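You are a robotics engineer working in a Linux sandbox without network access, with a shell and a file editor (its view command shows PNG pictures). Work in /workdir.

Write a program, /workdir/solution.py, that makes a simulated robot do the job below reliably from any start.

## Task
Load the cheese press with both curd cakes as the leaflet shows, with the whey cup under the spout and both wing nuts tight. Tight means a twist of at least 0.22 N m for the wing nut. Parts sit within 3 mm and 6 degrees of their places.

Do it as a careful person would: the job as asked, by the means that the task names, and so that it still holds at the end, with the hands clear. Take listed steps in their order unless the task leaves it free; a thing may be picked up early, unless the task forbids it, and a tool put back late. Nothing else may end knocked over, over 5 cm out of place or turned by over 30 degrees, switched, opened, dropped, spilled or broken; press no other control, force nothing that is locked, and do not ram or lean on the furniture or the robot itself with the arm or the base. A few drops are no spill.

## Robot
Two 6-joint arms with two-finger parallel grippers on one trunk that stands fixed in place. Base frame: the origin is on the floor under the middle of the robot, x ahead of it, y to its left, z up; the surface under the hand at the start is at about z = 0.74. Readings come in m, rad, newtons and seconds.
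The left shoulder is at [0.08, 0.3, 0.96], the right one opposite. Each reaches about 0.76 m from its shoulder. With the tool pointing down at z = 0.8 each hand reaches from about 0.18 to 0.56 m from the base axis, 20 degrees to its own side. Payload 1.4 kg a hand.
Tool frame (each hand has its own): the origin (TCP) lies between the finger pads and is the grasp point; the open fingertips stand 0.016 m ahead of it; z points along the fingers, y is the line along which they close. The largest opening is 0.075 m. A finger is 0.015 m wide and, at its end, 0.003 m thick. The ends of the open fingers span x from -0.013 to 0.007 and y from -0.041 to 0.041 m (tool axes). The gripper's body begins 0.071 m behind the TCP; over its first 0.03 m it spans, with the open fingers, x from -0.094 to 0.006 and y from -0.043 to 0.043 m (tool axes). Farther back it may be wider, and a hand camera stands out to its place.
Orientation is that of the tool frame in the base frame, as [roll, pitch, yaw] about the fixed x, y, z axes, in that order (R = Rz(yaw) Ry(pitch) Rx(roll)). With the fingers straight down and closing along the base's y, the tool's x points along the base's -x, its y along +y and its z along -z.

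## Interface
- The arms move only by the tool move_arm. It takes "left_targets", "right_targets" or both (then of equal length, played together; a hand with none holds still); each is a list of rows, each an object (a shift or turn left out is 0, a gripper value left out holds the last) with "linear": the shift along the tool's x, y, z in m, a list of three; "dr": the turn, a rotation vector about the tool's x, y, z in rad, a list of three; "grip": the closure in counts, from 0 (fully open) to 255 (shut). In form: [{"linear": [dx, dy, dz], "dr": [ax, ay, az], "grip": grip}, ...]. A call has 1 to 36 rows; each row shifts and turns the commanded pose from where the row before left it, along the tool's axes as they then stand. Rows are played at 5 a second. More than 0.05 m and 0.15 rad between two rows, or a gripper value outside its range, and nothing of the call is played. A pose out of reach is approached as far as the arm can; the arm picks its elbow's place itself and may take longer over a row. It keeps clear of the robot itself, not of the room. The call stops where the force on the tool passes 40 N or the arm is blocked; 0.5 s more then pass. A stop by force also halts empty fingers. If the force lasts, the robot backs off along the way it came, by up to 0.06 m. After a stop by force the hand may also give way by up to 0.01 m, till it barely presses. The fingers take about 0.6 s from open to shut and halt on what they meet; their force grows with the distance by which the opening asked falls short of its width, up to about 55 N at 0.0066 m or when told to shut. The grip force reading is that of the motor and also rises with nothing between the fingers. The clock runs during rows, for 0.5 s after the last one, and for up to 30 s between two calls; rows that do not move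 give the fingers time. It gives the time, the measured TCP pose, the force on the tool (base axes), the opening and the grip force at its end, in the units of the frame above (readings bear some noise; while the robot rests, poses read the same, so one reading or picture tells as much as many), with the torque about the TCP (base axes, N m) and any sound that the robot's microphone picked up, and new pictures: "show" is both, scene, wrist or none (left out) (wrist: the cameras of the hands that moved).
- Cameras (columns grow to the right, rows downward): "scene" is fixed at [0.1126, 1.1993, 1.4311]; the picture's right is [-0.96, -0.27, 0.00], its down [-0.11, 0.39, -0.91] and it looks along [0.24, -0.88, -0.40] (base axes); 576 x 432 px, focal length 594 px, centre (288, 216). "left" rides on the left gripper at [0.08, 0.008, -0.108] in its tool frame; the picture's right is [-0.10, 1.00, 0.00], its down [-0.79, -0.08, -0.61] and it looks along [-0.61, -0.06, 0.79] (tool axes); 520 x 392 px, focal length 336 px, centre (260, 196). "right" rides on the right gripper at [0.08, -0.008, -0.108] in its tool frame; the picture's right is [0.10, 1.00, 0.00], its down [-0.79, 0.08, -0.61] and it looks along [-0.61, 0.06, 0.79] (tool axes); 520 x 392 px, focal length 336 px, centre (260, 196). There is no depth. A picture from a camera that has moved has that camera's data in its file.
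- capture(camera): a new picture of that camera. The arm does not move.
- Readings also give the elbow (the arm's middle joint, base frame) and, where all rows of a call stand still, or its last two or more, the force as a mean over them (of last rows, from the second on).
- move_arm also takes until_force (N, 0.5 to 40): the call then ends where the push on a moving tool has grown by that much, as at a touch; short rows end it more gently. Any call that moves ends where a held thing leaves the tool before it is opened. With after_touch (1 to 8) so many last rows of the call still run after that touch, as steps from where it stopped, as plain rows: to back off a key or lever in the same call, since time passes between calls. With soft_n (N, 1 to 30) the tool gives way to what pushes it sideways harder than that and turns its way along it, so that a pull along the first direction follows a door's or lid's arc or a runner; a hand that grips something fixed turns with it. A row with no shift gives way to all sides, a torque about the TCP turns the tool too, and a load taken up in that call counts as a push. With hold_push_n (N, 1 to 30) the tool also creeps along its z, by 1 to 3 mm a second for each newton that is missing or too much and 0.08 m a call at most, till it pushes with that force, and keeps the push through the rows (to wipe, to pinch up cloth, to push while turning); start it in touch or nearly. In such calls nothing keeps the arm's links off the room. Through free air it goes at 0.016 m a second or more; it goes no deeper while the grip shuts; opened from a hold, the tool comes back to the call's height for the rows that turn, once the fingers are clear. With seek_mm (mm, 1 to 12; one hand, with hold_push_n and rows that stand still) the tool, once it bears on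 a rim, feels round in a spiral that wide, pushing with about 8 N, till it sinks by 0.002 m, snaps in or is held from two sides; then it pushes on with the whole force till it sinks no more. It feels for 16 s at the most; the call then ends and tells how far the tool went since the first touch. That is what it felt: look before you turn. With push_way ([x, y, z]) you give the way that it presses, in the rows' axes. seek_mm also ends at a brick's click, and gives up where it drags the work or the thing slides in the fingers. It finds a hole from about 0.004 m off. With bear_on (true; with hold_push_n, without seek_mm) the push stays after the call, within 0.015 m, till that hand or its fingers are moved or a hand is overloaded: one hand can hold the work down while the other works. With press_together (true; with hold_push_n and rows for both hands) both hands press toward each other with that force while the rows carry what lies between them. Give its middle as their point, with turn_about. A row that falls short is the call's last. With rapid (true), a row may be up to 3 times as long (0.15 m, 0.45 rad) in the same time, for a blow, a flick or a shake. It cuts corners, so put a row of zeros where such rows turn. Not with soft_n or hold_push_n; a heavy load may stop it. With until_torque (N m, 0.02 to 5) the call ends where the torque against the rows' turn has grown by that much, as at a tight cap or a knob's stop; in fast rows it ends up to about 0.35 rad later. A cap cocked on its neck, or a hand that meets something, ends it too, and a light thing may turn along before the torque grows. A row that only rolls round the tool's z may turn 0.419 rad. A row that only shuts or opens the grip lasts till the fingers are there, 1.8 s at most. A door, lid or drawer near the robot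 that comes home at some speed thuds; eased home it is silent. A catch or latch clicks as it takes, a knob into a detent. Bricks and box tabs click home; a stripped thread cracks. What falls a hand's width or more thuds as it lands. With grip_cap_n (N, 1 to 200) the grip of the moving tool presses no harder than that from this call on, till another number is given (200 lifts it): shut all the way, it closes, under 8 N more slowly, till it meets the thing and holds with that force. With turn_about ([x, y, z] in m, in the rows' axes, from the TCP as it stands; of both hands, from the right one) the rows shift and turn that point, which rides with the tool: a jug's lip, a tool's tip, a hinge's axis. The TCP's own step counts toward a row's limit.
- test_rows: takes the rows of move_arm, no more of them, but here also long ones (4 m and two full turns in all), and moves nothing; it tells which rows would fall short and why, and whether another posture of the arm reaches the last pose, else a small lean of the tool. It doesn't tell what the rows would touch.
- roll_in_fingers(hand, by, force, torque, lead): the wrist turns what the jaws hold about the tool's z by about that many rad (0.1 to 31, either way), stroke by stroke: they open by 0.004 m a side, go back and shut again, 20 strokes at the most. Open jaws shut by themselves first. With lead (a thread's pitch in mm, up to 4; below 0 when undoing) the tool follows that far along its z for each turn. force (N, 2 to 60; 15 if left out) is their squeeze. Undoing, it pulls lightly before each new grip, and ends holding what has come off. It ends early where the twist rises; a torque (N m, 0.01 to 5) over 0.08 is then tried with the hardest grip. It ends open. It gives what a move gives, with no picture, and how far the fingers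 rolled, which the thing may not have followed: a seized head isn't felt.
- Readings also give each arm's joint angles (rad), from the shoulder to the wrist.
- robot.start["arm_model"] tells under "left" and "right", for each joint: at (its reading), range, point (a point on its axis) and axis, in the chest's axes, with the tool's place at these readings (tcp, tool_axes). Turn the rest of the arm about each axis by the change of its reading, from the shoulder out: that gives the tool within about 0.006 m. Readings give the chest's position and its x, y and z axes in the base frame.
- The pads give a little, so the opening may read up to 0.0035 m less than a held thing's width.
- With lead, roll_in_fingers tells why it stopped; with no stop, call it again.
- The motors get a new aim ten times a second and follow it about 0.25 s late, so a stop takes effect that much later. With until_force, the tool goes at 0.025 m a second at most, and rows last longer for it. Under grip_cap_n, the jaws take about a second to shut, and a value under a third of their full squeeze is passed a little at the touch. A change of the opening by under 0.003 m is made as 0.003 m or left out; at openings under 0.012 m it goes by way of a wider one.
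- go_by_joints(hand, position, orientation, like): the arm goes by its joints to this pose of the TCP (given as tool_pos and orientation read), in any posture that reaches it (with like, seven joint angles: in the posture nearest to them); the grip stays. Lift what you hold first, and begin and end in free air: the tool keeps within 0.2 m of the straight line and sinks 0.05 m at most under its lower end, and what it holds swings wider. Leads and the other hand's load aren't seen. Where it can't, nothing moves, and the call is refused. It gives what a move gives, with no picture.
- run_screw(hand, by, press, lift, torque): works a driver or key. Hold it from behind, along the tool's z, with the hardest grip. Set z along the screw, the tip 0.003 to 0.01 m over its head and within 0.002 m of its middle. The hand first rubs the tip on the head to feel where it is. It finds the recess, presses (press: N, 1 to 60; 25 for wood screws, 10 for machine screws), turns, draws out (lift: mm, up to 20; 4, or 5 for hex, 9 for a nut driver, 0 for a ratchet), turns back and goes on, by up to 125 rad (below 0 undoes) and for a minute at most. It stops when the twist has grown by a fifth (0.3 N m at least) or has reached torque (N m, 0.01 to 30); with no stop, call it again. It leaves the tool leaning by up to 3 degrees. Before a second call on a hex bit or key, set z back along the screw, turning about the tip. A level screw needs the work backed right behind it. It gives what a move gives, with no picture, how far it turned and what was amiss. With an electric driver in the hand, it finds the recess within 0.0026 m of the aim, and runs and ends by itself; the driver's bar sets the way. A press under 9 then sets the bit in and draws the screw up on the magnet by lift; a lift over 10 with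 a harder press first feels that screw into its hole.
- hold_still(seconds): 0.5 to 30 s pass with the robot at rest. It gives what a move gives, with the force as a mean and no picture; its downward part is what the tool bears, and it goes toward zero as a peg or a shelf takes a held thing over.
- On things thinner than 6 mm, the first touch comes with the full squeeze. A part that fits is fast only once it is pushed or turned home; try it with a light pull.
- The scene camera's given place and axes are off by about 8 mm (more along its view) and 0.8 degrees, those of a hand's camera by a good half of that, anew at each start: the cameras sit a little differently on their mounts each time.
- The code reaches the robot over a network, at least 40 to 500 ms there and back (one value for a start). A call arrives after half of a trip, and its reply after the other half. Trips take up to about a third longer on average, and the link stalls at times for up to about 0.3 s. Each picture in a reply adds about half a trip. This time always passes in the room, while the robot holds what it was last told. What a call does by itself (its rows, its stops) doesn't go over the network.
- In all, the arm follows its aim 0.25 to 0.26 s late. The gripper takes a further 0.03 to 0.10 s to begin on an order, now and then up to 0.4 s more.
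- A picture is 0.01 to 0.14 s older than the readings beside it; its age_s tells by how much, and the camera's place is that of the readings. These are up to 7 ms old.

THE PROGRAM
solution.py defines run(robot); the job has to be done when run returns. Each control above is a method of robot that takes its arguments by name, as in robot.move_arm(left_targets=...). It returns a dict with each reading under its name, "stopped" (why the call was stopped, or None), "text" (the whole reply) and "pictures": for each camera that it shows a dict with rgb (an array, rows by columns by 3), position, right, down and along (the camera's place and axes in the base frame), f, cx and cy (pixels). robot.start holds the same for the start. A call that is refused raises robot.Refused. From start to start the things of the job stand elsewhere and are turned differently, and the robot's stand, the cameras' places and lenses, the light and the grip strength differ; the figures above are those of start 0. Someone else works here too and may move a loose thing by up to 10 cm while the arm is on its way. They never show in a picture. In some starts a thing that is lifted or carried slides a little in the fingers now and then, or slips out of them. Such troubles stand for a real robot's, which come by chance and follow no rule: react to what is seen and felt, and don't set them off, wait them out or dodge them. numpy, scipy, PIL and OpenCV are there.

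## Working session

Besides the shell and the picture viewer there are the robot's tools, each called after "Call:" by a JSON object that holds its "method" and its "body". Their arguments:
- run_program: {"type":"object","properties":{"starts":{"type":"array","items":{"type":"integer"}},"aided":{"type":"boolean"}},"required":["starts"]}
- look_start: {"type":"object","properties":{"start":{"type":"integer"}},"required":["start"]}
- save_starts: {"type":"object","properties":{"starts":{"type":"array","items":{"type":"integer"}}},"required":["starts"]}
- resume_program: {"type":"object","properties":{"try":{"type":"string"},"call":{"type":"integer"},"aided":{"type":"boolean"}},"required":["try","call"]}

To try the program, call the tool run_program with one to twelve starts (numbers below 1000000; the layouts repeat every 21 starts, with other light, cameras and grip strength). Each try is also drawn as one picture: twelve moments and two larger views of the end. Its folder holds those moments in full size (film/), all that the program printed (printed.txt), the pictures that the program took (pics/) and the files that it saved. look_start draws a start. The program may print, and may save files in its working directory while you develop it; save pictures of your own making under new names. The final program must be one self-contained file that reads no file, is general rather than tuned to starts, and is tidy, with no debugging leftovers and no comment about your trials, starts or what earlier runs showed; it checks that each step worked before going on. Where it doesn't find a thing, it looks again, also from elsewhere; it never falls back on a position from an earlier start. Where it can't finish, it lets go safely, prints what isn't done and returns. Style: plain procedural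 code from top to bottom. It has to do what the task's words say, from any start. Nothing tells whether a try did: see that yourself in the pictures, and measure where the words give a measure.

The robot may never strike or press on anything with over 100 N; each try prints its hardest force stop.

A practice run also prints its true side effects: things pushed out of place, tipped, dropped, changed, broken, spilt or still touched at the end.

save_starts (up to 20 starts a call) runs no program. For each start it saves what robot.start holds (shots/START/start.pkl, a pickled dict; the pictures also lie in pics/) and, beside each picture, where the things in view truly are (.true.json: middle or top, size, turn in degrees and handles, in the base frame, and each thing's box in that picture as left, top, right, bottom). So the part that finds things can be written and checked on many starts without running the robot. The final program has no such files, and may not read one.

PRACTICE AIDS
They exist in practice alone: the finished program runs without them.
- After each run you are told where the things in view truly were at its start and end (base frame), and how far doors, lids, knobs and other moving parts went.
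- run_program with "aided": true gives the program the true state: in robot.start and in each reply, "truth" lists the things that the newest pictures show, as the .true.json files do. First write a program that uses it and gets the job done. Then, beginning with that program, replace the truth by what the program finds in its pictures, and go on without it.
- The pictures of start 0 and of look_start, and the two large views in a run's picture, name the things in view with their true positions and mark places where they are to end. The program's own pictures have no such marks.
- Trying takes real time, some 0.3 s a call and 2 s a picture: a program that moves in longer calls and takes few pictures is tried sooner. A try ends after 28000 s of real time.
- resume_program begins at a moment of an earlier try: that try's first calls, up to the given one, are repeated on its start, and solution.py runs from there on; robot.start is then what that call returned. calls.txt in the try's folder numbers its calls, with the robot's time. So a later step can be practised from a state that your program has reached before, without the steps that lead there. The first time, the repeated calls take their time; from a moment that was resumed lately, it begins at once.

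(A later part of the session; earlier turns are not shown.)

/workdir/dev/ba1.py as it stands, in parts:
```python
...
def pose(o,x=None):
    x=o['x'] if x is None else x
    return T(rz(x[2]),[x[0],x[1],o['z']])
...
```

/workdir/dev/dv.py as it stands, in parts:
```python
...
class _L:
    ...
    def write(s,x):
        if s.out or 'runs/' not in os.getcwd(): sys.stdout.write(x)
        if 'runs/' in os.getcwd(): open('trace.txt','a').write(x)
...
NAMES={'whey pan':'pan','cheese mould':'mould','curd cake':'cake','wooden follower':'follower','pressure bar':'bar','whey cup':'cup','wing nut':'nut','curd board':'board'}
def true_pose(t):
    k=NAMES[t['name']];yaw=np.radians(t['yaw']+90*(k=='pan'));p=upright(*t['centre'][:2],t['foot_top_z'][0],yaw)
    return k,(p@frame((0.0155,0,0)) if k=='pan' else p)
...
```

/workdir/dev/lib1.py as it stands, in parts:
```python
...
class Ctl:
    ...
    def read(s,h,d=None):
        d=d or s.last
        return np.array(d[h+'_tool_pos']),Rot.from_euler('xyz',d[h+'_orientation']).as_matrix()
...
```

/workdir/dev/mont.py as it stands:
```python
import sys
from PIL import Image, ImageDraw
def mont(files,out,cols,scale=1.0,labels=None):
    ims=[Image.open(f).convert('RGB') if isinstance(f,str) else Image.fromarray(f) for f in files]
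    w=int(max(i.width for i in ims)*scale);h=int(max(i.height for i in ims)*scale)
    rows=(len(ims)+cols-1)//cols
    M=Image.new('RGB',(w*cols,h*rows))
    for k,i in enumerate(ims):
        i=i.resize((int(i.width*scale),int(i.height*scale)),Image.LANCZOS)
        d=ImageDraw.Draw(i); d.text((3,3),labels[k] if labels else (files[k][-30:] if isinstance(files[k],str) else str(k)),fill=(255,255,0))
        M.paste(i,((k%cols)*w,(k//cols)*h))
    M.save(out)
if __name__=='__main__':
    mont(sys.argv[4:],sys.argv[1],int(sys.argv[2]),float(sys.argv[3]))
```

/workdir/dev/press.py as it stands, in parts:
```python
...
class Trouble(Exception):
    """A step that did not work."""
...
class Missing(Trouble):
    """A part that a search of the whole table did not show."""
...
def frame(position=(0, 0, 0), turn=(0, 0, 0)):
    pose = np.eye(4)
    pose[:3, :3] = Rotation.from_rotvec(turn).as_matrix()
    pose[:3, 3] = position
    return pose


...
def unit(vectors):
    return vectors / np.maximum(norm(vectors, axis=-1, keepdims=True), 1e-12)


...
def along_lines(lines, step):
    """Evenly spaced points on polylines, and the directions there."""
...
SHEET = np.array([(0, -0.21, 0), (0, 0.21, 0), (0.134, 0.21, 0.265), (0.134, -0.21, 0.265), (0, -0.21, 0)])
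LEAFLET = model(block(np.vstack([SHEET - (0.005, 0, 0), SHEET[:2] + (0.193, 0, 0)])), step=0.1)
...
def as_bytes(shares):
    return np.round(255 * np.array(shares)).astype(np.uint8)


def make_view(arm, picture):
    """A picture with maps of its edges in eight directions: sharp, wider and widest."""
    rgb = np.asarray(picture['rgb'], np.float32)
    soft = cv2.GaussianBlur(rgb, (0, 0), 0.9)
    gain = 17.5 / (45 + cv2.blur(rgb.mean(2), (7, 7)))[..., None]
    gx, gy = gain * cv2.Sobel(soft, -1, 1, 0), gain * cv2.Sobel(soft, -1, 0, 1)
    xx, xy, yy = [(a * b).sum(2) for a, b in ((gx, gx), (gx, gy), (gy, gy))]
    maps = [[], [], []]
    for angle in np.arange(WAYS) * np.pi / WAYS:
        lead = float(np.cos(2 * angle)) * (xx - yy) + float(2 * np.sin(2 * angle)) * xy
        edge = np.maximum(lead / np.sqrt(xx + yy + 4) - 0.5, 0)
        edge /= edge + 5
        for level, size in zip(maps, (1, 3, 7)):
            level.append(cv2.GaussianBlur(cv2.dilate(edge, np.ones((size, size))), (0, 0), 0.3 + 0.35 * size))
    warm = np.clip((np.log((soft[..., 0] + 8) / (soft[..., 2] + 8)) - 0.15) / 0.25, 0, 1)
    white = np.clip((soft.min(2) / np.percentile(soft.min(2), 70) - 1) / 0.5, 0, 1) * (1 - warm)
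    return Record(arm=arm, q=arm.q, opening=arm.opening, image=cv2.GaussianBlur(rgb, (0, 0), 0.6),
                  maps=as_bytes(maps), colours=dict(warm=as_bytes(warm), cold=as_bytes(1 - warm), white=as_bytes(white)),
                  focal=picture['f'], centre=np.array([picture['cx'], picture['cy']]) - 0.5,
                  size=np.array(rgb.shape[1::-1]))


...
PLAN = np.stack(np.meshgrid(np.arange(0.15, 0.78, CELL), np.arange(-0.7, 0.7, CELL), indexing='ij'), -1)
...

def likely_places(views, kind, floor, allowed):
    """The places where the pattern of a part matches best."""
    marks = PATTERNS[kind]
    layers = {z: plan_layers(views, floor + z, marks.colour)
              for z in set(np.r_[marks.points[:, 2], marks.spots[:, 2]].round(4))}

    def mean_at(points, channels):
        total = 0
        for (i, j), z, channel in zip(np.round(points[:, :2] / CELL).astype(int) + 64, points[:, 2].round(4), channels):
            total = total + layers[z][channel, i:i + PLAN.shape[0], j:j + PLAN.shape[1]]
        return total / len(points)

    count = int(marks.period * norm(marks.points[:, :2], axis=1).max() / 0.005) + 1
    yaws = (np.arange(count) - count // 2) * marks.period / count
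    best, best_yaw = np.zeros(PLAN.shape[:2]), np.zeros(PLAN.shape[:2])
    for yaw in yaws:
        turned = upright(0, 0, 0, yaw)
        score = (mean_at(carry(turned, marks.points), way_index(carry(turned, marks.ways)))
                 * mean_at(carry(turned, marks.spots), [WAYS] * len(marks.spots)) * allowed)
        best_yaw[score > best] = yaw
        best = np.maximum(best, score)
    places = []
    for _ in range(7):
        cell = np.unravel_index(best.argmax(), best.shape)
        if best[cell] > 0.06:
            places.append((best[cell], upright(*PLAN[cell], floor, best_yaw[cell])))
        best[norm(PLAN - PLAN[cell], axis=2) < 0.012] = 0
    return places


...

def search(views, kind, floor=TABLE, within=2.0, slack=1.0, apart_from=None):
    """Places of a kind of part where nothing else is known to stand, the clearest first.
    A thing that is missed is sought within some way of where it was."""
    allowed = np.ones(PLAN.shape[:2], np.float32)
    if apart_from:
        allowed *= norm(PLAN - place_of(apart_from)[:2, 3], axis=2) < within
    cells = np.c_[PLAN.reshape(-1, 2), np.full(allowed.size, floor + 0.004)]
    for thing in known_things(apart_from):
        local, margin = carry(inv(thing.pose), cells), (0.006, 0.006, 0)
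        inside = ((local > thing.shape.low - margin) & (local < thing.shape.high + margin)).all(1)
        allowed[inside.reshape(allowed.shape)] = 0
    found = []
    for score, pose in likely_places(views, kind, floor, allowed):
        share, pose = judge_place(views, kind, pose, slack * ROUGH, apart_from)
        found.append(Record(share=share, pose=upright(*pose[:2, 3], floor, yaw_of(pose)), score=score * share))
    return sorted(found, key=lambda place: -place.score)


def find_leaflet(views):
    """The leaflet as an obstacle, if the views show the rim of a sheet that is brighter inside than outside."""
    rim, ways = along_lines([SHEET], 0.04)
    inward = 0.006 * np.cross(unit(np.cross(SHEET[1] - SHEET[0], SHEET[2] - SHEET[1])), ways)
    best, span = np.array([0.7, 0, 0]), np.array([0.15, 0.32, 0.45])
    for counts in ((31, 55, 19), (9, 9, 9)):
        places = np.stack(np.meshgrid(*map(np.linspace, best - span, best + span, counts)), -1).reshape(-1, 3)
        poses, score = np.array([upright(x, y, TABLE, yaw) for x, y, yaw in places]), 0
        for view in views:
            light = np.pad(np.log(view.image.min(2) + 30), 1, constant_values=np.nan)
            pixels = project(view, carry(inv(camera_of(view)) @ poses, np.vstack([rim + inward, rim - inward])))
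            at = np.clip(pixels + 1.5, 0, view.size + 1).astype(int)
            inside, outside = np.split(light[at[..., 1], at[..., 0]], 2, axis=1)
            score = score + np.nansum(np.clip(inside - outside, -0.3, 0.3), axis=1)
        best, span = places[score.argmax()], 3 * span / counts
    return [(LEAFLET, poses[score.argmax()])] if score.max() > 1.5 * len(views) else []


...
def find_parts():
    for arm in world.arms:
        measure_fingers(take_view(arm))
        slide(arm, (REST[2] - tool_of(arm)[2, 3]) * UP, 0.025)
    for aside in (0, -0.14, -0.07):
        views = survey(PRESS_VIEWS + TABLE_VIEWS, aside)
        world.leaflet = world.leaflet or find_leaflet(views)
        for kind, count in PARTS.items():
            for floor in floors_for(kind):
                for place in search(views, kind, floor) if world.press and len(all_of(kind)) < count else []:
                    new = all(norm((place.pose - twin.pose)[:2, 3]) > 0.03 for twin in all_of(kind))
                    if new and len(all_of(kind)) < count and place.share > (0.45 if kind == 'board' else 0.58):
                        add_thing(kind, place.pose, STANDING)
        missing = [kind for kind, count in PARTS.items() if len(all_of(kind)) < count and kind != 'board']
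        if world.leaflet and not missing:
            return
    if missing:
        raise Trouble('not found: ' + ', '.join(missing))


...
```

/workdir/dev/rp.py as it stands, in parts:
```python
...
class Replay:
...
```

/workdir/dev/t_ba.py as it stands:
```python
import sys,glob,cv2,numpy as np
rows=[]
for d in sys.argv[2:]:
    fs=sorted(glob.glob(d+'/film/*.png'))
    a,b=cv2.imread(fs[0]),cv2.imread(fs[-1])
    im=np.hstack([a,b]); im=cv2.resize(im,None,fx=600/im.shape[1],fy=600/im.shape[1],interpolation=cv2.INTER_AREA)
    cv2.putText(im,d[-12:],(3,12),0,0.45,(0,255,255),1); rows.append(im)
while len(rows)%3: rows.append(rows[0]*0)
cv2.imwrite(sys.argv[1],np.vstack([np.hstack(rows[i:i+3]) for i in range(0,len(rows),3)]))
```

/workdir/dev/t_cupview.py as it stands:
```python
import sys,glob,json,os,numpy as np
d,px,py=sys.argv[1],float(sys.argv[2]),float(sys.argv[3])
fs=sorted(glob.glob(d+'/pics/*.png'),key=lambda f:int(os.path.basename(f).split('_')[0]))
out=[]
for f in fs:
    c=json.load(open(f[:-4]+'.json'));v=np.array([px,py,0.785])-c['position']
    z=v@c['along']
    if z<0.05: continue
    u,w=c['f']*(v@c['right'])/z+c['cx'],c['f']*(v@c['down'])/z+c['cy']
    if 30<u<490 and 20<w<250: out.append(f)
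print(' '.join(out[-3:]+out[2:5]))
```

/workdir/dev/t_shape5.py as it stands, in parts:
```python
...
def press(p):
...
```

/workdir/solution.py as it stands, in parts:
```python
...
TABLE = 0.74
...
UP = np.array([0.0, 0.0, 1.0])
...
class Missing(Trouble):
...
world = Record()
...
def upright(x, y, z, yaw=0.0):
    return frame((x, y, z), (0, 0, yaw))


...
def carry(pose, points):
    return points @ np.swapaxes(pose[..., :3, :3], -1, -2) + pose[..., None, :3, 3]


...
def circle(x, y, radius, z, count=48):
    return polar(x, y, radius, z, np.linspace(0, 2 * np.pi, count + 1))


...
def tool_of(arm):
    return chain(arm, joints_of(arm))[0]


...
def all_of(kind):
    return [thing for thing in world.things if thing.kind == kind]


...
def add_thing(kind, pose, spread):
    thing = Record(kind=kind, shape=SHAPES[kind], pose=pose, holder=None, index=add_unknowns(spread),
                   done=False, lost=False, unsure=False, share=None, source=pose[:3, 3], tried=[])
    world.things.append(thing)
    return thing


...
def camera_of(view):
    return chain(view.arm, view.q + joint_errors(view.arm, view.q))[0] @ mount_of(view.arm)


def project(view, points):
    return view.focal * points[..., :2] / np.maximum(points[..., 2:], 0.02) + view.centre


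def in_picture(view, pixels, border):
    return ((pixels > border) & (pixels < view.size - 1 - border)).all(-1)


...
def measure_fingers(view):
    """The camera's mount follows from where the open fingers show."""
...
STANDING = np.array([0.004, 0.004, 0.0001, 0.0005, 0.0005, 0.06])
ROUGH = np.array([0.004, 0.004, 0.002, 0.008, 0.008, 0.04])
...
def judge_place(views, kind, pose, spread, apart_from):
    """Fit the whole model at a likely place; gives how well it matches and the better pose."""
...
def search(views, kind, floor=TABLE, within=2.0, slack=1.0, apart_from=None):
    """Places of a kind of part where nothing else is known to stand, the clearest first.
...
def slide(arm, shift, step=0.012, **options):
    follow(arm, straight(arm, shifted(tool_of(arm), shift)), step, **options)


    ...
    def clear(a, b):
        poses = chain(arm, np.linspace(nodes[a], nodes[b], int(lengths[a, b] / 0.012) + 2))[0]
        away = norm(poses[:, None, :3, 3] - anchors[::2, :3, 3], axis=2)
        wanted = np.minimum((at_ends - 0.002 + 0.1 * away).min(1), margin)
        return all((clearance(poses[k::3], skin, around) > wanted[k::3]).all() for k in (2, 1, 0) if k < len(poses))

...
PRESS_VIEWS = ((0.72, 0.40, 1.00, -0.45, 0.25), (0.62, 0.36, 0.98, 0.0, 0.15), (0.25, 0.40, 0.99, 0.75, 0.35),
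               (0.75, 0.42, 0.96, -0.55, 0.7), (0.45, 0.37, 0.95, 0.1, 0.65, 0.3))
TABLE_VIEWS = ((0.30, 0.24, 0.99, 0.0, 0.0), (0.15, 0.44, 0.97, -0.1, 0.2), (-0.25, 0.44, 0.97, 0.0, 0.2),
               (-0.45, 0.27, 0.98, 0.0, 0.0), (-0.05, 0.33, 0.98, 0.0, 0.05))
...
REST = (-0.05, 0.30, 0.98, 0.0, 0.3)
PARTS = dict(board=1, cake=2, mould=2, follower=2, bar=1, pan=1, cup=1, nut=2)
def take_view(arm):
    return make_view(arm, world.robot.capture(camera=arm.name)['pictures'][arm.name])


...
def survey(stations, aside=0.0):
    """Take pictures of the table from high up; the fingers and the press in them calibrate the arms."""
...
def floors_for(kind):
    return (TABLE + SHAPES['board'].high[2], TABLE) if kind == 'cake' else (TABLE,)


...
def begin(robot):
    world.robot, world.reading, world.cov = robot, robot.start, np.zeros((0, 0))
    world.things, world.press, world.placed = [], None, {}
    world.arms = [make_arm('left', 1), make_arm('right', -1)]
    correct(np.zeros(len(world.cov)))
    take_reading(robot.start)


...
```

```bash
cd /workdir; cp dev/cand_052.py solution.py; cd dev; R=$(basename $(ls -d ../runs/*_start340 | tail -1)); echo $R; cat > t_cup.py <<'EOF'
from rp import *
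import sys
run=sys.argv[1]
world.__dict__.clear();begin(Replay(run,0,None))
for arm in world.arms:
    measure_fingers(take_view(arm)); slide(arm, (REST[2] - tool_of(arm)[2, 3]) * UP, 0.025)
for aside in (0,-0.14):
    views=survey(PRESS_VIEWS + TABLE_VIEWS, aside)
    for kind,count in PARTS.items():
        for floor in floors_for(kind):
            if len(all_of(kind))>=count: continue
            found=search(views,kind,floor)
            print(aside,kind,[(tuple((p.pose[:2,3]*1e3).round().astype(int).tolist()),round(float(p.share),2),round(float(p.score/max(p.share,1e-6)),3)) for p in found[:7 if kind=='cup' else 3]])
            for place in found:
                new = all(norm((place.pose - twin.pose)[:2, 3]) > 0.03 for twin in all_of(kind))
                if new and len(all_of(kind)) < count and place.share > (0.45 if kind == 'board' else 0.58): add_thing(kind, place.pose, STANDING)
    print('judge at true place',[round(float(judge_place(views,'cup',upright(0.367+dx,0.43+dy,TABLE),ROUGH,None)[0]),2) for dx in(-.006,0,.006) for dy in (-.006,0,.006)], world.press.pose[:2,3]*1e3)
    for v in views:
        seen=inv(camera_of(v))@upright(0.367,0.43,TABLE);px=project(v,carry(seen,circle(0,0,0.014,0.044,6)))
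        if seen[2,3]>0.05 and in_picture(v,px,3).any():
            c,r=np.clip(px,0,v.size-1).round().astype(int).T;print('  view',v.arm.name,px.mean(0).round(),'cold',v.colours['cold'][r,c],'rgb',v.image[r,c].mean(0).round(),'median',np.median(v.image.reshape(-1,3),0).round())
EOF
OMP_NUM_THREADS=2 timeout 200 python3 t_cup.py $R
```

```text
054_start340
0 board [((370, -174), 0.76, 0.655), ((634, -654), 0.46, 0.46), ((643, -654), 0.48, 0.433)]
0 cake [((386, -133), 0.88, 0.703), ((356, -213), 0.87, 0.655), ((385, -134), 0.9, 0.277)]
0 mould [((384, 228), 0.79, 0.515), ((414, 361), 0.71, 0.497), ((290, -602), 0.2, 0.462)]
0 follower [((507, -204), 0.93, 0.735), ((530, -118), 0.91, 0.71), ((670, -163), 0.35, 0.474)]
0 bar [((512, -352), 0.88, 0.712), ((512, -352), 0.81, 0.587), ((513, -352), 0.85, 0.532)]
0 pan [((656, 305), 0.7, 0.624), ((654, 304), 0.66, 0.451), ((656, 308), 0.62, 0.468)]
0 cup [((287, -621), 0.29, 0.425), ((285, -616), 0.26, 0.454), ((332, -616), 0.25, 0.433), ((332, -618), 0.25, 0.411), ((306, -616), 0.24, 0.407), ((489, -611), 0.19, 0.43), ((504, -610), 0.18, 0.419)]
0 nut [((423, -455), 0.71, 0.658), ((578, -444), 0.67, 0.664), ((630, -690), 0.27, 0.493)]
judge at true place [0.64, 0.75, 0.75, 0.64, 0.68, 0.72, 0.64, 0.68, 0.68] [538.17  57.98]
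  view left [515.  42.] cold [255  55   0  24  18 255 255] rgb [118. 101.  94.] median [88. 81. 80.]
  view left [253. 125.] cold [252 124  37  41 201 255 252] rgb [120. 101.  93.] median [72. 71. 87.]
  view left [410.   3.] cold [255 255 255 255   0 255 255] rgb [61. 54. 57.] median [80. 75. 77.]
  view right [508. 266.] cold [255 255 255 255 255 255 255] rgb [38. 43. 53.] median [93. 88. 85.]
  view right [445. 251.] cold [231 228 255 255 255 254 231] rgb [37. 35. 33.] median [108. 107. 102.]
  view right [513. 227.] cold [255 255 255 230 255 255 255] rgb [50. 51. 58.] median [86. 83. 72.]
-0.14 cup [((283, -629), 0.35, 0.438), ((425, -629), 0.33, 0.385), ((298, -628), 0.27, 0.404), ((198, -618), 0.24, 0.452), ((198, -635), 0.24, 0.442), ((320, -628), 0.26, 0.382), ((279, -623), 0.23, 0.424)]
judge at true place [0.67, 0.69, 0.69, 0.68, 0.69, 0.7, 0.68, 0.68, 0.68] [538.07  58.31]
  view left [460.  82.] cold [255  97  46  21  25 255 255] rgb [123. 105. 100.] median [92. 86. 85.]
  view left [202. 133.] cold [255 118  15  41 189 255 255] rgb [133. 114. 108.] median [78. 78. 98.]
  view left [348.  34.] cold [213 121  27  62  65 255 213] rgb [147. 124. 111.] median [76. 73. 79.]
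  view right [505. 250.] cold [255 255 255 255 255 255 255] rgb [63. 64. 69.] median [104. 101.  96.]
```

```bash
cd /workdir; grep -n "colour" dev/src/47_fallen.py dev/src/8*.py; cp -r dev/src dev/src_v13; cat > /tmp/tw.py <<'EOF'
def sub(p,a,b):
    s=open(p).read(); assert s.count(a)==1,(p,a,s.count(a)); open(p,'w').write(s.replace(a,b))
f='dev/src/45_search.py'
s=open(f).read();s=s[:s.index('def find_leaflet')]+'''def rim_contrast(view, poses):
    """For each pose of the leaflet, how much brighter the view is just inside the sheet's rim than just outside."""
    rim, ways = along_lines([SHEET], 0.04)
    inward = 0.006 * np.cross(unit(np.cross(SHEET[1] - SHEET[0], SHEET[2] - SHEET[1])), ways)
    light = np.pad(np.log(view.image.min(2) + 30), 1, constant_values=np.nan)
    sums = []
    for seen in np.array_split(inv(camera_of(view)) @ poses, len(poses) // 1000 + 1):
        at = np.clip(project(view, carry(seen, np.vstack([rim + inward, rim - inward]))) + 1.5, 0, view.size + 1).astype(int)
        inside, outside = np.split(light[at[..., 1], at[..., 0]], 2, axis=1)
        sums.append(np.nansum(np.clip(inside - outside, -0.3, 0.3), axis=1))
    return np.concatenate(sums)


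def find_leaflet(views):
    """The leaflet as a list of obstacles, which is empty if the views do not show it."""
    best, span = np.array([0.7, 0, 0]), np.array([0.15, 0.32, 0.45])
    for counts in ((31, 55, 19), (9, 9, 9)):
        places = np.stack(np.meshgrid(*map(np.linspace, best - span, best + span, counts)), -1).reshape(-1, 3)
        poses = np.array([upright(x, y, TABLE, yaw) for x, y, yaw in places])
        score = sum(rim_contrast(view, poses) for view in views) / len(views)
        best, span = places[score.argmax()], 3 * span / counts
    return [(LEAFLET, poses[score.argmax()].copy())] if score.max() > 1.5 else []


'''
s=s.replace("""        at = np.clip(project(view, carry(seen, np.vstack([rim + inward, rim - inward]))) + 1.5, 0, view.size + 1).astype(int)
""","""        pixels = project(view, carry(seen, np.vstack([rim + inward, rim - inward])))
        at = np.clip(pixels + 1.5, 0, view.size + 1).astype(int)
""")
open(f,'w').write(s)
sub(f,"def likely_places(views, kind, floor, allowed):","def likely_places(views, kind, floor, allowed, most):")
sub(f,"    for _ in range(7):\n        cell","    for _ in range(most):\n        cell")
sub(f,"slack=1.0, apart_from=None):","slack=1.0, apart_from=None, most=7):")
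sub(f,"likely_places(views, kind, floor, allowed):\n        share","likely_places(views, kind, floor, allowed, most):\n        share")
sub(f,"""    A thing that is missed is sought within some way of where it was.\"\"\"
    allowed = np.ones(PLAN.shape[:2], np.float32)
""","""    A thing that is missed is sought within some way of where it was.  The far sides count less, for their clutter.\"\"\"
    allowed = np.interp(np.abs(PLAN[..., 1]), (0.56, 0.62), (1, 0.7)).astype(np.float32)
""")
sub('dev/src/40_vision.py',"""    warm = np.clip((np.log((soft[..., 0] + 8) / (soft[..., 2] + 8)) - 0.15) / 0.25, 0, 1)
""","""    redness = np.log((soft[..., 0] + 8) / (soft[..., 2] + 8))
    warm, cold = np.clip((redness - 0.15) / 0.25, 0, 1), np.clip((0.6 - redness) / 0.25, 0, 1)
""")
sub('dev/src/40_vision.py',"cold=as_bytes(1 - warm)","cold=as_bytes(cold)")
f='dev/src/60_look.py'
sub(f,"""    for aside in (0, -0.14, -0.07):
""","""    for aside, most in ((0, 7), (-0.14, 20), (-0.07, 40)):
""")
sub(f,"""                for place in search(views, kind, floor) if world.press and len(all_of(kind)) < count else []:
""","""                for place in search(views, kind, floor, most=most) if world.press and len(all_of(kind)) < count else []:
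""")
sub(f,"raise Trouble('not found: '","raise Missing('not found: '")
EOF
python3 /tmp/tw.py; sh dev/build.sh; awk 'length>124' dev/press.py | wc -l; cd dev; cat > t_fp.py <<'EOF'
# find_parts on recorded surveys, against the truth
from rp import *
import sys,resource
for run in sys.argv[1:]:
    world.__dict__.clear();begin(Replay(run,0,None));t=time.time()
    try: P.find_parts()
    except (Stop,Trouble,IndexError) as e: print(run,'!!',repr(e))
    L=world.robot.L;T={}
    for _,_,d in L[:47]:
        for x in d.get('truth') or []: T[x['name'],tuple(x['centre'])]=x
    world.truth=list(T.values());px=0.588 if world.press.pose[0,3]>0.565 else 0.538;py=round(world.press.pose[1,3]/0.05)*0.05
    to=upright(px,py,TABLE)@inv(world.press.pose)
    err={}
    for th in world.things[1:]:
        c=[true_pose(x)[1] for x in world.truth if NAMES.get(x['name'])==th.kind]
        err[th.kind]=max(err.get(th.kind,0),round(1e3*min(norm((p-to@th.pose)[:2,3]) for p in c)))
    lf=[x for x in world.truth if 'leaflet' in x['name']][0];tp=upright(*lf['centre'][:2],TABLE,np.radians(lf['yaw']+90))@frame((-0.0965,0,0))
    print(run,'calls',world.robot.n,'n',len(world.things),'worst',max(err.values()),max(err,key=err.get),'cup',err.get('cup'),'leaflet',(inv(tp)@to@world.leaflet[0][1])[:2,3]*1e3,f'{time.time()-t:.0f}s',resource.getrusage(0).ru_maxrss//1000,'MB',flush=True)
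EOF
export OMP_NUM_THREADS=1 OPENBLAS_NUM_THREADS=1; (timeout 240 python3 t_fp.py 054_start340 050_start201 050_start306 050_start109 050_start204 050_start302 050_start304 050_start309 039_start200 039_start202 039_start203 > /tmp/a.txt 2>&1 & timeout 240 python3 t_fp.py 039_start205 039_start206 039_start207 039_start208 037_start104 037_start105 037_start106 037_start107 037_start108 037_start110 036_start49 > /tmp/b.txt 2>&1; wait); cat /tmp/a.txt /tmp/b.txt
```

```text
dev/src/47_fallen.py:78:        tinted += (scan.view.colours[PATTERNS[thing.kind].colour][pixels_at(scan, inner)] / 255 * shown).sum(1)
0
054_start340 calls 46 n 13 worst 3 follower cup 2 leaflet [ 4.94 -0.99] 20s 341 MB
050_start201 calls 46 n 13 worst 2 cake cup 2 leaflet [ 3.64 -2.12] 21s 345 MB
050_start306 calls 46 n 13 worst 3 follower cup 2 leaflet [ 4.23 -2.74] 22s 352 MB
050_start109 calls 46 n 13 worst 2 cake cup 1 leaflet [4.72 2.58] 20s 359 MB
050_start204 calls 46 n 13 worst 3 follower cup 1 leaflet [6.37 0.79] 20s 363 MB
050_start302 calls 46 n 13 worst 2 follower cup 2 leaflet [ 4.26 -0.53] 19s 363 MB
050_start304 calls 46 n 13 worst 3 follower cup 2 leaflet [2.02 2.07] 18s 363 MB
050_start309 calls 46 n 13 worst 3 follower cup 1 leaflet [5.49 0.8 ] 19s 363 MB
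039_start200 calls 46 n 13 worst 3 follower cup 1 leaflet [ 5.51 -3.61] 19s 376 MB
039_start202 calls 46 n 13 worst 2 cake cup 2 leaflet [ 4.9  -4.35] 20s 389 MB
039_start203 calls 46 n 13 worst 4 follower cup 0 leaflet [ 4.08 -0.21] 20s 389 MB
039_start205 calls 46 n 13 worst 2 follower cup 2 leaflet [ 5.33 -0.14] 19s 351 MB
039_start206 calls 46 n 13 worst 2 mould cup 1 leaflet [ 8.19 -0.87] 21s 379 MB
039_start207 calls 46 n 13 worst 3 follower cup 1 leaflet [2.82 2.46] 21s 382 MB
039_start208 calls 46 n 13 worst 4 cake cup 1 leaflet [ 5.08 -2.78] 21s 386 MB
037_start104 calls 46 n 13 worst 3 follower cup 2 leaflet [ 5.37 -1.26] 19s 389 MB
037_start105 calls 46 n 13 worst 3 cake cup 3 leaflet [4.69 1.72] 19s 392 MB
037_start106 calls 46 n 13 worst 3 cake cup 2 leaflet [ 5.15 -4.84] 19s 392 MB
037_start107 calls 46 n 13 worst 3 nut cup 2 leaflet [ 8.17 -2.45] 19s 392 MB
037_start108 calls 46 n 13 worst 4 nut cup 3 leaflet [ 5.97 -0.7 ] 19s 392 MB
037_start110 calls 46 n 13 worst 4 nut cup 1 leaflet [6.84 0.87] 20s 392 MB
036_start49 calls 46 n 13 worst 3 follower cup 2 leaflet [2.74 0.04] 19s 392 MB
```

```bash
cd /workdir; rm -rf /tmp/lv; cp dev/press.py solution.py; cp dev/press.py dev/cand_055.py; cp -r dev/src dev/src_v14; python3 -c "import solution"; python3 dev/t_ba.py dev/m2.png runs/053_start34[1-79] runs/053_start350; L=$(for d in runs/053_start34[1-79] runs/053_start350; do ls $d/pics/*_left.png | sort -V | tail -1;  ls $d/pics/*_right.png | sort -V | tail -1; done); python3 dev/mont.py dev/m.png 6 0.55 $L; free -m | head -2
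```

```text
               total        used        free      shared  buff/cache   available
Mem:            3984         425        3262          13         563        3559
```

Call:
{"method": "run_program", "body": {"starts": [352,354,356,357,358,359,360,361,369,372]}}

```text
start 352: the program ran to its end; ended at 2106 s after 949 calls; force stops 0; side effects: none; picture: runs/055_start352/film.png
truly, at the start (base frame, m): whey pan middle [0.566, 0.279, 0.749], turned -83.0 degrees; cheese mould middle [0.401, 0.34, 0.775], turned -74.0 degrees; curd cake middle [0.445, -0.23, 0.774], turned -93.0 degrees; wooden follower middle [0.633, -0.238, 0.767], turned -91.0 degrees; cheese mould middle [0.392, 0.229, 0.775], turned -78.0 degrees; curd cake middle [0.44, -0.314, 0.774], turned -93.0 degrees; wooden follower middle [0.556, -0.195, 0.767], turned -109.0 degrees; pressure bar middle [0.532, -0.395, 0.748], turned 0.0 degrees; whey cup middle [0.518, 0.462, 0.762], turned -122.0 degrees; wing nut middle [0.317, -0.375, 0.751], turned -56.0 degrees; wing nut middle [0.609, -0.457, 0.751], turned -74.0 degrees; curd board middle [0.442, -0.272, 0.746], turned -93.0 degrees; press leaflet middle [0.815, 0.12, 0.873], turned -80.0 degrees
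truly, at the end (base frame, m): whey pan middle [0.523, 0.0, 0.811], turned -90.0 degrees; cheese mould middle [0.538, -0.04, 0.841], turned -75.0 degrees; wooden follower middle [0.538, 0.04, 0.882], turned -52.0 degrees; cheese mould middle [0.538, 0.041, 0.841], turned -116.0 degrees; wooden follower middle [0.537, -0.04, 0.882], turned -152.0 degrees; pressure bar middle [0.537, -0.001, 0.917], turned 90.0 degrees; whey cup middle [0.449, 0.0, 0.772], turned -109.0 degrees; wing nut middle [0.538, 0.1, 0.936], turned 148.0 degrees; wing nut middle [0.538, -0.1, 0.936], turned -61.0 degrees; curd board middle [0.442, -0.272, 0.746], turned -93.0 degrees
The press is loaded and both nuts are tight.

start 354: the program ran to its end; ended at 2027 s after 898 calls; force stops 0; side effects: none; picture: runs/055_start354/film.png
truly, at the start (base frame, m): whey pan middle [0.562, 0.335, 0.749], turned -96.0 degrees; cheese mould middle [0.419, 0.346, 0.775], turned -83.0 degrees; curd cake middle [0.365, -0.124, 0.774], turned -92.0 degrees; wooden follower middle [0.597, -0.17, 0.767], turned -107.0 degrees; cheese mould middle [0.358, 0.24, 0.775], turned -70.0 degrees; curd cake middle [0.362, -0.208, 0.774], turned -92.0 degrees; wooden follower middle [0.502, -0.185, 0.767], turned -83.0 degrees; pressure bar middle [0.544, -0.33, 0.748], turned -4.0 degrees; whey cup middle [0.485, 0.521, 0.762], turned -92.0 degrees; wing nut middle [0.37, -0.314, 0.751], turned -78.0 degrees; wing nut middle [0.525, -0.424, 0.751], turned -117.0 degrees; curd board middle [0.363, -0.166, 0.746], turned -92.0 degrees; press leaflet middle [0.798, 0.176, 0.873], turned -76.0 degrees
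truly, at the end (base frame, m): whey pan middle [0.523, 0.05, 0.811], turned -90.0 degrees; cheese mould middle [0.538, 0.01, 0.841], turned -82.0 degrees; wooden follower middle [0.539, 0.092, 0.882], turned -55.0 degrees; cheese mould middle [0.539, 0.091, 0.841], turned 173.0 degrees; wooden follower middle [0.537, 0.011, 0.882], turned -51.0 degrees; pressure bar middle [0.537, 0.05, 0.917], turned 90.0 degrees; whey cup middle [0.449, 0.05, 0.772], turned -82.0 degrees; wing nut middle [0.538, 0.15, 0.936], turned 164.0 degrees; wing nut middle [0.538, -0.05, 0.936], turned -60.0 degrees; curd board middle [0.363, -0.166, 0.746], turned -92.0 degrees
The press is loaded and both nuts are tight.

start 356: the program ran to its end; ended at 1996 s after 966 calls; force stops 0; side effects: none; picture: runs/055_start356/film.png
truly, at the start (base frame, m): whey pan middle [0.593, 0.294, 0.749], turned -82.0 degrees; cheese mould middle [0.345, 0.234, 0.775], turned -101.0 degrees; curd cake middle [0.399, -0.22, 0.774], turned -75.0 degrees; wooden follower middle [0.539, -0.175, 0.767], turned -105.0 degrees; cheese mould middle [0.434, 0.225, 0.775], turned -68.0 degrees; curd cake middle [0.422, -0.301, 0.774], turned -75.0 degrees; wooden follower middle [0.54, -0.27, 0.767], turned -111.0 degrees; pressure bar middle [0.535, -0.387, 0.748], turned 0.0 degrees; whey cup middle [0.482, 0.459, 0.762], turned -63.0 degrees; wing nut middle [0.404, -0.477, 0.751], turned -125.0 degrees; wing nut middle [0.582, -0.484, 0.751], turned -105.0 degrees; curd board middle [0.41, -0.26, 0.746], turned -75.0 degrees; press leaflet middle [0.725, -0.068, 0.873], turned -90.0 degrees
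truly, at the end (base frame, m): whey pan middle [0.523, 0.001, 0.811], turned -90.0 degrees; cheese mould middle [0.538, -0.039, 0.841], turned -70.0 degrees; wooden follower middle [0.538, -0.04, 0.882], turned -174.0 degrees; cheese mould middle [0.539, 0.041, 0.841], turned -13.0 degrees; wooden follower middle [0.539, 0.041, 0.882], turned -44.0 degrees; pressure bar middle [0.538, -0.001, 0.917], turned 90.0 degrees; whey cup middle [0.449, 0.0, 0.772], turned -123.0 degrees; wing nut middle [0.538, 0.1, 0.936], turned -69.0 degrees; wing nut middle [0.538, -0.1, 0.936], turned -99.0 degrees; curd board middle [0.41, -0.26, 0.746], turned -75.0 degrees
Mishap: the right arm stopped in row 7 (right hand): the held thing left the tool; the commanded pose is now the measured one.
The press is loaded and both nuts are tight.

start 357: the program ran to its end; ended at 2057 s after 934 calls; force stops 1, the hardest at 40 N; side effects: none; picture: runs/055_start357/film.png
truly, at the start (base frame, m): whey pan middle [0.579, 0.25, 0.749], turned -70.0 degrees; cheese mould middle [0.331, 0.287, 0.775], turned -122.0 degrees; curd cake middle [0.337, -0.179, 0.774], turned -101.0 degrees; wooden follower middle [0.45, -0.178, 0.767], turned -63.0 degrees; cheese mould middle [0.442, 0.234, 0.775], turned -88.0 degrees; curd cake middle [0.321, -0.262, 0.774], turned -101.0 degrees; wooden follower middle [0.504, -0.297, 0.767], turned -80.0 degrees; pressure bar middle [0.576, -0.388, 0.748], turned -9.0 degrees; whey cup middle [0.605, 0.403, 0.762], turned -64.0 degrees; wing nut middle [0.477, -0.482, 0.751], turned -127.0 degrees; wing nut middle [0.386, -0.352, 0.751], turned -98.0 degrees; curd board middle [0.329, -0.22, 0.746], turned -101.0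 degrees
truly, at the end (base frame, m): whey pan middle [0.522, 0.001, 0.811], turned -90.0 degrees; cheese mould middle [0.537, 0.04, 0.841], turned -152.0 degrees; wooden follower middle [0.537, -0.04, 0.882], turned -133.0 degrees; cheese mould middle [0.537, -0.039, 0.841], turned -169.0 degrees; wooden follower middle [0.536, 0.04, 0.882], turned -94.0 degrees; pressure bar middle [0.537, -0.001, 0.917], turned 90.0 degrees; whey cup middle [0.449, 0.001, 0.772], turned -53.0 degrees; wing nut middle [0.538, -0.1, 0.936], turned -60.0 degrees; wing nut middle [0.538, 0.1, 0.935], turned 84.0 degrees; curd board middle [0.329, -0.22, 0.746], turned -101.0 degrees
Mishap: the left arm stopped in row 5 (left hand): the held thing left the tool; the commanded pose is now the measured one.
Mishap: the left arm stopped in row 6 (left hand): the held thing left the tool; the commanded pose is now the measured one.
Mishap: the mould is not where it was.
Mishap: the right arm stopped in row 7 (right hand): the held thing left the tool; the commanded pose is now the measured one.
Mishap: the right arm stopped in row 7 (right hand): the force on the tool passed its limit at 40 N (the readings are from after the stop); the commanded pose is now the measured one.
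The press is loaded and both nuts are tight.

start 358: the program ran to its end; ended at 2097 s after 934 calls; force stops 0; side effects: none; picture: runs/055_start358/film.png
truly, at the start (base frame, m): whey pan middle [0.627, 0.311, 0.749], turned -119.0 degrees; cheese mould middle [0.36, 0.304, 0.775], turned -90.0 degrees; curd cake middle [0.361, -0.185, 0.774], turned -66.0 degrees; wooden follower middle [0.617, -0.219, 0.767], turned -102.0 degrees; cheese mould middle [0.464, 0.199, 0.775], turned -83.0 degrees; curd cake middle [0.395, -0.262, 0.774], turned -66.0 degrees; wooden follower middle [0.529, -0.211, 0.767], turned -83.0 degrees; pressure bar middle [0.546, -0.385, 0.748], turned 10.0 degrees; whey cup middle [0.457, 0.439, 0.762], turned -113.0 degrees; wing nut middle [0.314, -0.457, 0.751], turned -97.0 degrees; wing nut middle [0.489, -0.465, 0.751], turned -101.0 degrees; curd board middle [0.378, -0.224, 0.746], turned -66.0 degrees
truly, at the end (base frame, m): whey pan middle [0.524, 0.0, 0.811], turned -90.0 degrees; cheese mould middle [0.538, 0.039, 0.841], turned -36.0 degrees; wooden follower middle [0.539, 0.04, 0.882], turned -78.0 degrees; cheese mould middle [0.538, -0.04, 0.841], turned -53.0 degrees; wooden follower middle [0.537, -0.04, 0.882], turned 97.0 degrees; pressure bar middle [0.537, -0.001, 0.917], turned 90.0 degrees; whey cup middle [0.448, -0.001, 0.772], turned -83.0 degrees; wing nut middle [0.538, 0.1, 0.936], turned 145.0 degrees; wing nut middle [0.538, -0.1, 0.936], turned -60.0 degrees; curd board middle [0.378, -0.224, 0.746], turned -66.0 degrees
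Mishap: the right arm stopped in row 14 (right hand): the held thing left the tool; the commanded pose is now the measured one.
The press is loaded and both nuts are tight.

start 359: the program ran to its end; ended at 2474 s after 1245 calls; force stops 0; side effects: none; picture: runs/055_start359/film.png
truly, at the start (base frame, m): whey pan middle [0.562, 0.332, 0.749], turned -86.0 degrees; cheese mould middle [0.407, 0.36, 0.775], turned -56.0 degrees; curd cake middle [0.443, -0.141, 0.774], turned -81.0 degrees; wooden follower middle [0.634, -0.088, 0.767], turned -75.0 degrees; cheese mould middle [0.38, 0.223, 0.775], turned -72.0 degrees; curd cake middle [0.457, -0.224, 0.774], turned -81.0 degrees; wooden follower middle [0.643, -0.194, 0.767], turned -95.0 degrees; pressure bar middle [0.498, -0.339, 0.748], turned 9.0 degrees; whey cup middle [0.413, 0.462, 0.762], turned -69.0 degrees; wing nut middle [0.397, -0.458, 0.751], turned -81.0 degrees; wing nut middle [0.568, -0.456, 0.751], turned -85.0 degrees; curd board middle [0.45, -0.182, 0.746], turned -81.0 degrees
truly, at the end (base frame, m): whey pan middle [0.524, 0.05, 0.811], turned -90.0 degrees; cheese mould middle [0.539, 0.01, 0.841], turned -68.0 degrees; wooden follower middle [0.539, 0.01, 0.882], turned -135.0 degrees; cheese mould middle [0.538, 0.09, 0.841], turned 158.0 degrees; wooden follower middle [0.538, 0.09, 0.882], turned -66.0 degrees; pressure bar middle [0.538, 0.049, 0.917], turned 90.0 degrees; whey cup middle [0.448, 0.05, 0.772], turned -37.0 degrees; wing nut middle [0.538, -0.05, 0.936], turned -58.0 degrees; wing nut middle [0.538, 0.15, 0.936], turned -62.0 degrees; curd board middle [0.45, -0.182, 0.746], turned -81.0 degrees
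Mishap: the left arm stopped in row 24 (left hand): the held thing left the tool; the commanded pose is now the measured one.
Mishap: the mould is not where it was.
Mishap: the bar does not go over the first rod.
The press is loaded and both nuts are tight.

start 360: the program ran to its end; ended at 1905 s after 856 calls; force stops 0; side effects: none; picture: runs/055_start360/film.png
truly, at the start (base frame, m): whey pan middle [0.557, 0.231, 0.749], turned -91.0 degrees; cheese mould middle [0.333, 0.226, 0.775], turned -74.0 degrees; curd cake middle [0.367, -0.18, 0.774], turned -84.0 degrees; wooden follower middle [0.509, -0.181, 0.767], turned -89.0 degrees; cheese mould middle [0.449, 0.21, 0.775], turned -91.0 degrees; curd cake middle [0.377, -0.263, 0.774], turned -84.0 degrees; wooden follower middle [0.614, -0.313, 0.767], turned -98.0 degrees; pressure bar middle [0.543, -0.384, 0.748], turned -2.0 degrees; whey cup middle [0.54, 0.435, 0.762], turned -80.0 degrees; wing nut middle [0.389, -0.479, 0.751], turned -80.0 degrees; wing nut middle [0.638, -0.464, 0.751], turned -77.0 degrees; curd board middle [0.372, -0.222, 0.746], turned -84.0 degrees
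truly, at the end (base frame, m): whey pan middle [0.523, -0.001, 0.811], turned -90.0 degrees; cheese mould middle [0.539, 0.04, 0.841], turned -5.0 degrees; wooden follower middle [0.537, -0.042, 0.882], turned -137.0 degrees; cheese mould middle [0.537, -0.041, 0.841], turned -165.0 degrees; wooden follower middle [0.538, 0.039, 0.882], turned -48.0 degrees; pressure bar middle [0.538, -0.001, 0.917], turned 90.0 degrees; whey cup middle [0.448, -0.001, 0.772], turned -70.0 degrees; wing nut middle [0.538, 0.1, 0.935], turned 113.0 degrees; wing nut middle [0.538, -0.1, 0.936], turned -55.0 degrees; curd board middle [0.372, -0.222, 0.746], turned -84.0 degrees
The press is loaded and both nuts are tight.

start 361: the program ran to its end; ended at 1927 s after 910 calls; force stops 0; side effects: none; picture: runs/055_start361/film.png
truly, at the start (base frame, m): whey pan middle [0.646, 0.304, 0.749], turned -123.0 degrees; cheese mould middle [0.418, 0.355, 0.775], turned -91.0 degrees; curd cake middle [0.382, -0.139, 0.774], turned -112.0 degrees; wooden follower middle [0.525, -0.126, 0.767], turned -72.0 degrees; cheese mould middle [0.386, 0.223, 0.775], turned -55.0 degrees; curd cake middle [0.351, -0.217, 0.774], turned -112.0 degrees; wooden follower middle [0.5, -0.213, 0.767], turned -82.0 degrees; pressure bar middle [0.505, -0.359, 0.748], turned -2.0 degrees; whey cup middle [0.367, 0.43, 0.762], turned -89.0 degrees; wing nut middle [0.414, -0.461, 0.751], turned -117.0 degrees; wing nut middle [0.568, -0.453, 0.751], turned -119.0 degrees; curd board middle [0.366, -0.178, 0.746], turned -112.0 degrees; press leaflet middle [0.745, -0.075, 0.873], turned -99.0 degrees
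truly, at the end (base frame, m): whey pan middle [0.523, 0.05, 0.811], turned -90.0 degrees; cheese mould middle [0.539, 0.009, 0.841], turned -98.0 degrees; wooden follower middle [0.538, 0.089, 0.882], turned -96.0 degrees; cheese mould middle [0.538, 0.089, 0.841], turned -159.0 degrees; wooden follower middle [0.539, 0.009, 0.882], turned -48.0 degrees; pressure bar middle [0.537, 0.049, 0.917], turned 90.0 degrees; wing nut middle [0.538, 0.15, 0.936], turned 161.0 degrees; wing nut middle [0.538, -0.05, 0.936], turned -62.0 degrees; curd board middle [0.366, -0.178, 0.746], turned -112.0 degrees
The press is loaded and both nuts are tight.

start 369: the program ran to its end; ended at 1941 s after 887 calls; force stops 0; side effects: none; picture: runs/055_start369/film.png
truly, at the start (base frame, m): whey pan middle [0.592, 0.277, 0.749], turned -73.0 degrees; cheese mould middle [0.35, 0.266, 0.775], turned -94.0 degrees; curd cake middle [0.335, -0.125, 0.774], turned -58.0 degrees; wooden follower middle [0.538, -0.162, 0.767], turned -104.0 degrees; cheese mould middle [0.446, 0.267, 0.775], turned -114.0 degrees; curd cake middle [0.381, -0.196, 0.774], turned -58.0 degrees; wooden follower middle [0.547, -0.267, 0.767], turned -104.0 degrees; pressure bar middle [0.591, -0.398, 0.748], turned 0.0 degrees; whey cup middle [0.529, 0.465, 0.762], turned -106.0 degrees; wing nut middle [0.419, -0.484, 0.751], turned -65.0 degrees; wing nut middle [0.469, -0.472, 0.751], turned -107.0 degrees; curd board middle [0.358, -0.16, 0.746], turned -58.0 degrees; press leaflet middle [0.736, -0.125, 0.873], turned -99.0 degrees
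truly, at the end (base frame, m): whey pan middle [0.522, 0.0, 0.811], turned -90.0 degrees; cheese mould middle [0.538, -0.039, 0.841], turned 166.0 degrees; wooden follower middle [0.537, -0.039, 0.882], turned 174.0 degrees; cheese mould middle [0.538, 0.041, 0.841], turned -61.0 degrees; wooden follower middle [0.538, 0.041, 0.882], turned -98.0 degrees; pressure bar middle [0.538, -0.001, 0.917], turned 90.0 degrees; whey cup middle [0.449, 0.0, 0.772], turned -96.0 degrees; wing nut middle [0.538, -0.1, 0.936], turned -90.0 degrees; wing nut middle [0.538, 0.1, 0.936], turned -67.0 degrees; curd board middle [0.358, -0.16, 0.746], turned -58.0 degrees; press leaflet middle [0.736, -0.125, 0.873], turned -99.0 degrees
Mishap: the bar is not where it was.
The press is loaded and both nuts are tight.

start 372: the program ran to its end; ended at 2137 s after 955 calls; force stops 0; side effects: none; picture: runs/055_start372/film.png
truly, at the start (base frame, m): whey pan middle [0.568, 0.263, 0.749], turned -80.0 degrees; cheese mould middle [0.386, 0.345, 0.775], turned -116.0 degrees; curd cake middle [0.366, -0.144, 0.774], turned -94.0 degrees; wooden follower middle [0.489, -0.173, 0.767], turned -53.0 degrees; cheese mould middle [0.428, 0.226, 0.775], turned -118.0 degrees; curd cake middle [0.36, -0.228, 0.774], turned -94.0 degrees; wooden follower middle [0.486, -0.269, 0.767], turned -66.0 degrees; pressure bar middle [0.588, -0.399, 0.748], turned 2.0 degrees; whey cup middle [0.528, 0.456, 0.762], turned -116.0 degrees; wing nut middle [0.424, -0.474, 0.751], turned -52.0 degrees; wing nut middle [0.609, -0.507, 0.751], turned -87.0 degrees; curd board middle [0.363, -0.186, 0.746], turned -94.0 degrees
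truly, at the end (base frame, m): whey pan middle [0.523, 0.0, 0.811], turned -90.0 degrees; cheese mould middle [0.537, 0.04, 0.841], turned -66.0 degrees; wooden follower middle [0.537, -0.041, 0.882], turned -113.0 degrees; cheese mould middle [0.537, -0.041, 0.841], turned 120.0 degrees; wooden follower middle [0.537, 0.041, 0.882], turned -75.0 degrees; pressure bar middle [0.537, 0.0, 0.917], turned 90.0 degrees; whey cup middle [0.449, -0.001, 0.772], turned -106.0 degrees; wing nut middle [0.538, -0.1, 0.936], turned -46.0 degrees; wing nut middle [0.538, 0.1, 0.935], turned 114.0 degrees; curd board middle [0.363, -0.186, 0.746], turned -94.0 degrees
Mishap: the mould is not where it was.
The press is loaded and both nuts are tight.
```

```bash
cd /workdir; cmp solution.py dev/cand_055.py && cmp solution.py runs/055_start369/solution.py && echo same
python3 dev/t_ba.py dev/m2.png runs/055_start*
L=$(for d in runs/055_start*; do ls $d/pics/*_left.png | sort -V | tail -1;  ls $d/pics/*_right.png | sort -V | tail -1; done); C=$(python3 dev/t_cupview.py runs/055_start361 0.449 0.05 | cut -d' ' -f1-3); python3 dev/mont.py dev/m.png 6 0.55 $L $C
python3 - <<'EOF'
import glob,cv2,numpy as np
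rows=[]
for d in sorted(glob.glob('runs/055_start*')):
    fs=sorted(glob.glob(d+'/film/*.png'));a,b=[cv2.imread(f,0) for f in (fs[0],fs[-1])]
    rows.append(cv2.resize(np.dstack([b,b,a]),(460,int(460*a.shape[0]/a.shape[1])),interpolation=cv2.INTER_AREA));cv2.putText(rows[-1],d[-3:],(3,14),0,0.5,(0,255,255),1)
rows+= [rows[0]*0]*2
cv2.imwrite('dev/m3.png',np.vstack([np.hstack(rows[i:i+4]) for i in (0,4,8)]))
EOF
grep -n "open(\|pickle\|truth\|TODO\|start [0-9]" solution.py; grep -n "print(" solution.py
```

```text
same
2368:            print(f'Mishap: {trouble}.')
2394:        print('Not done: ' + ', '.join(step[0] for step in steps) + '.')
2396:        print('The press is loaded and both nuts are tight.')
```

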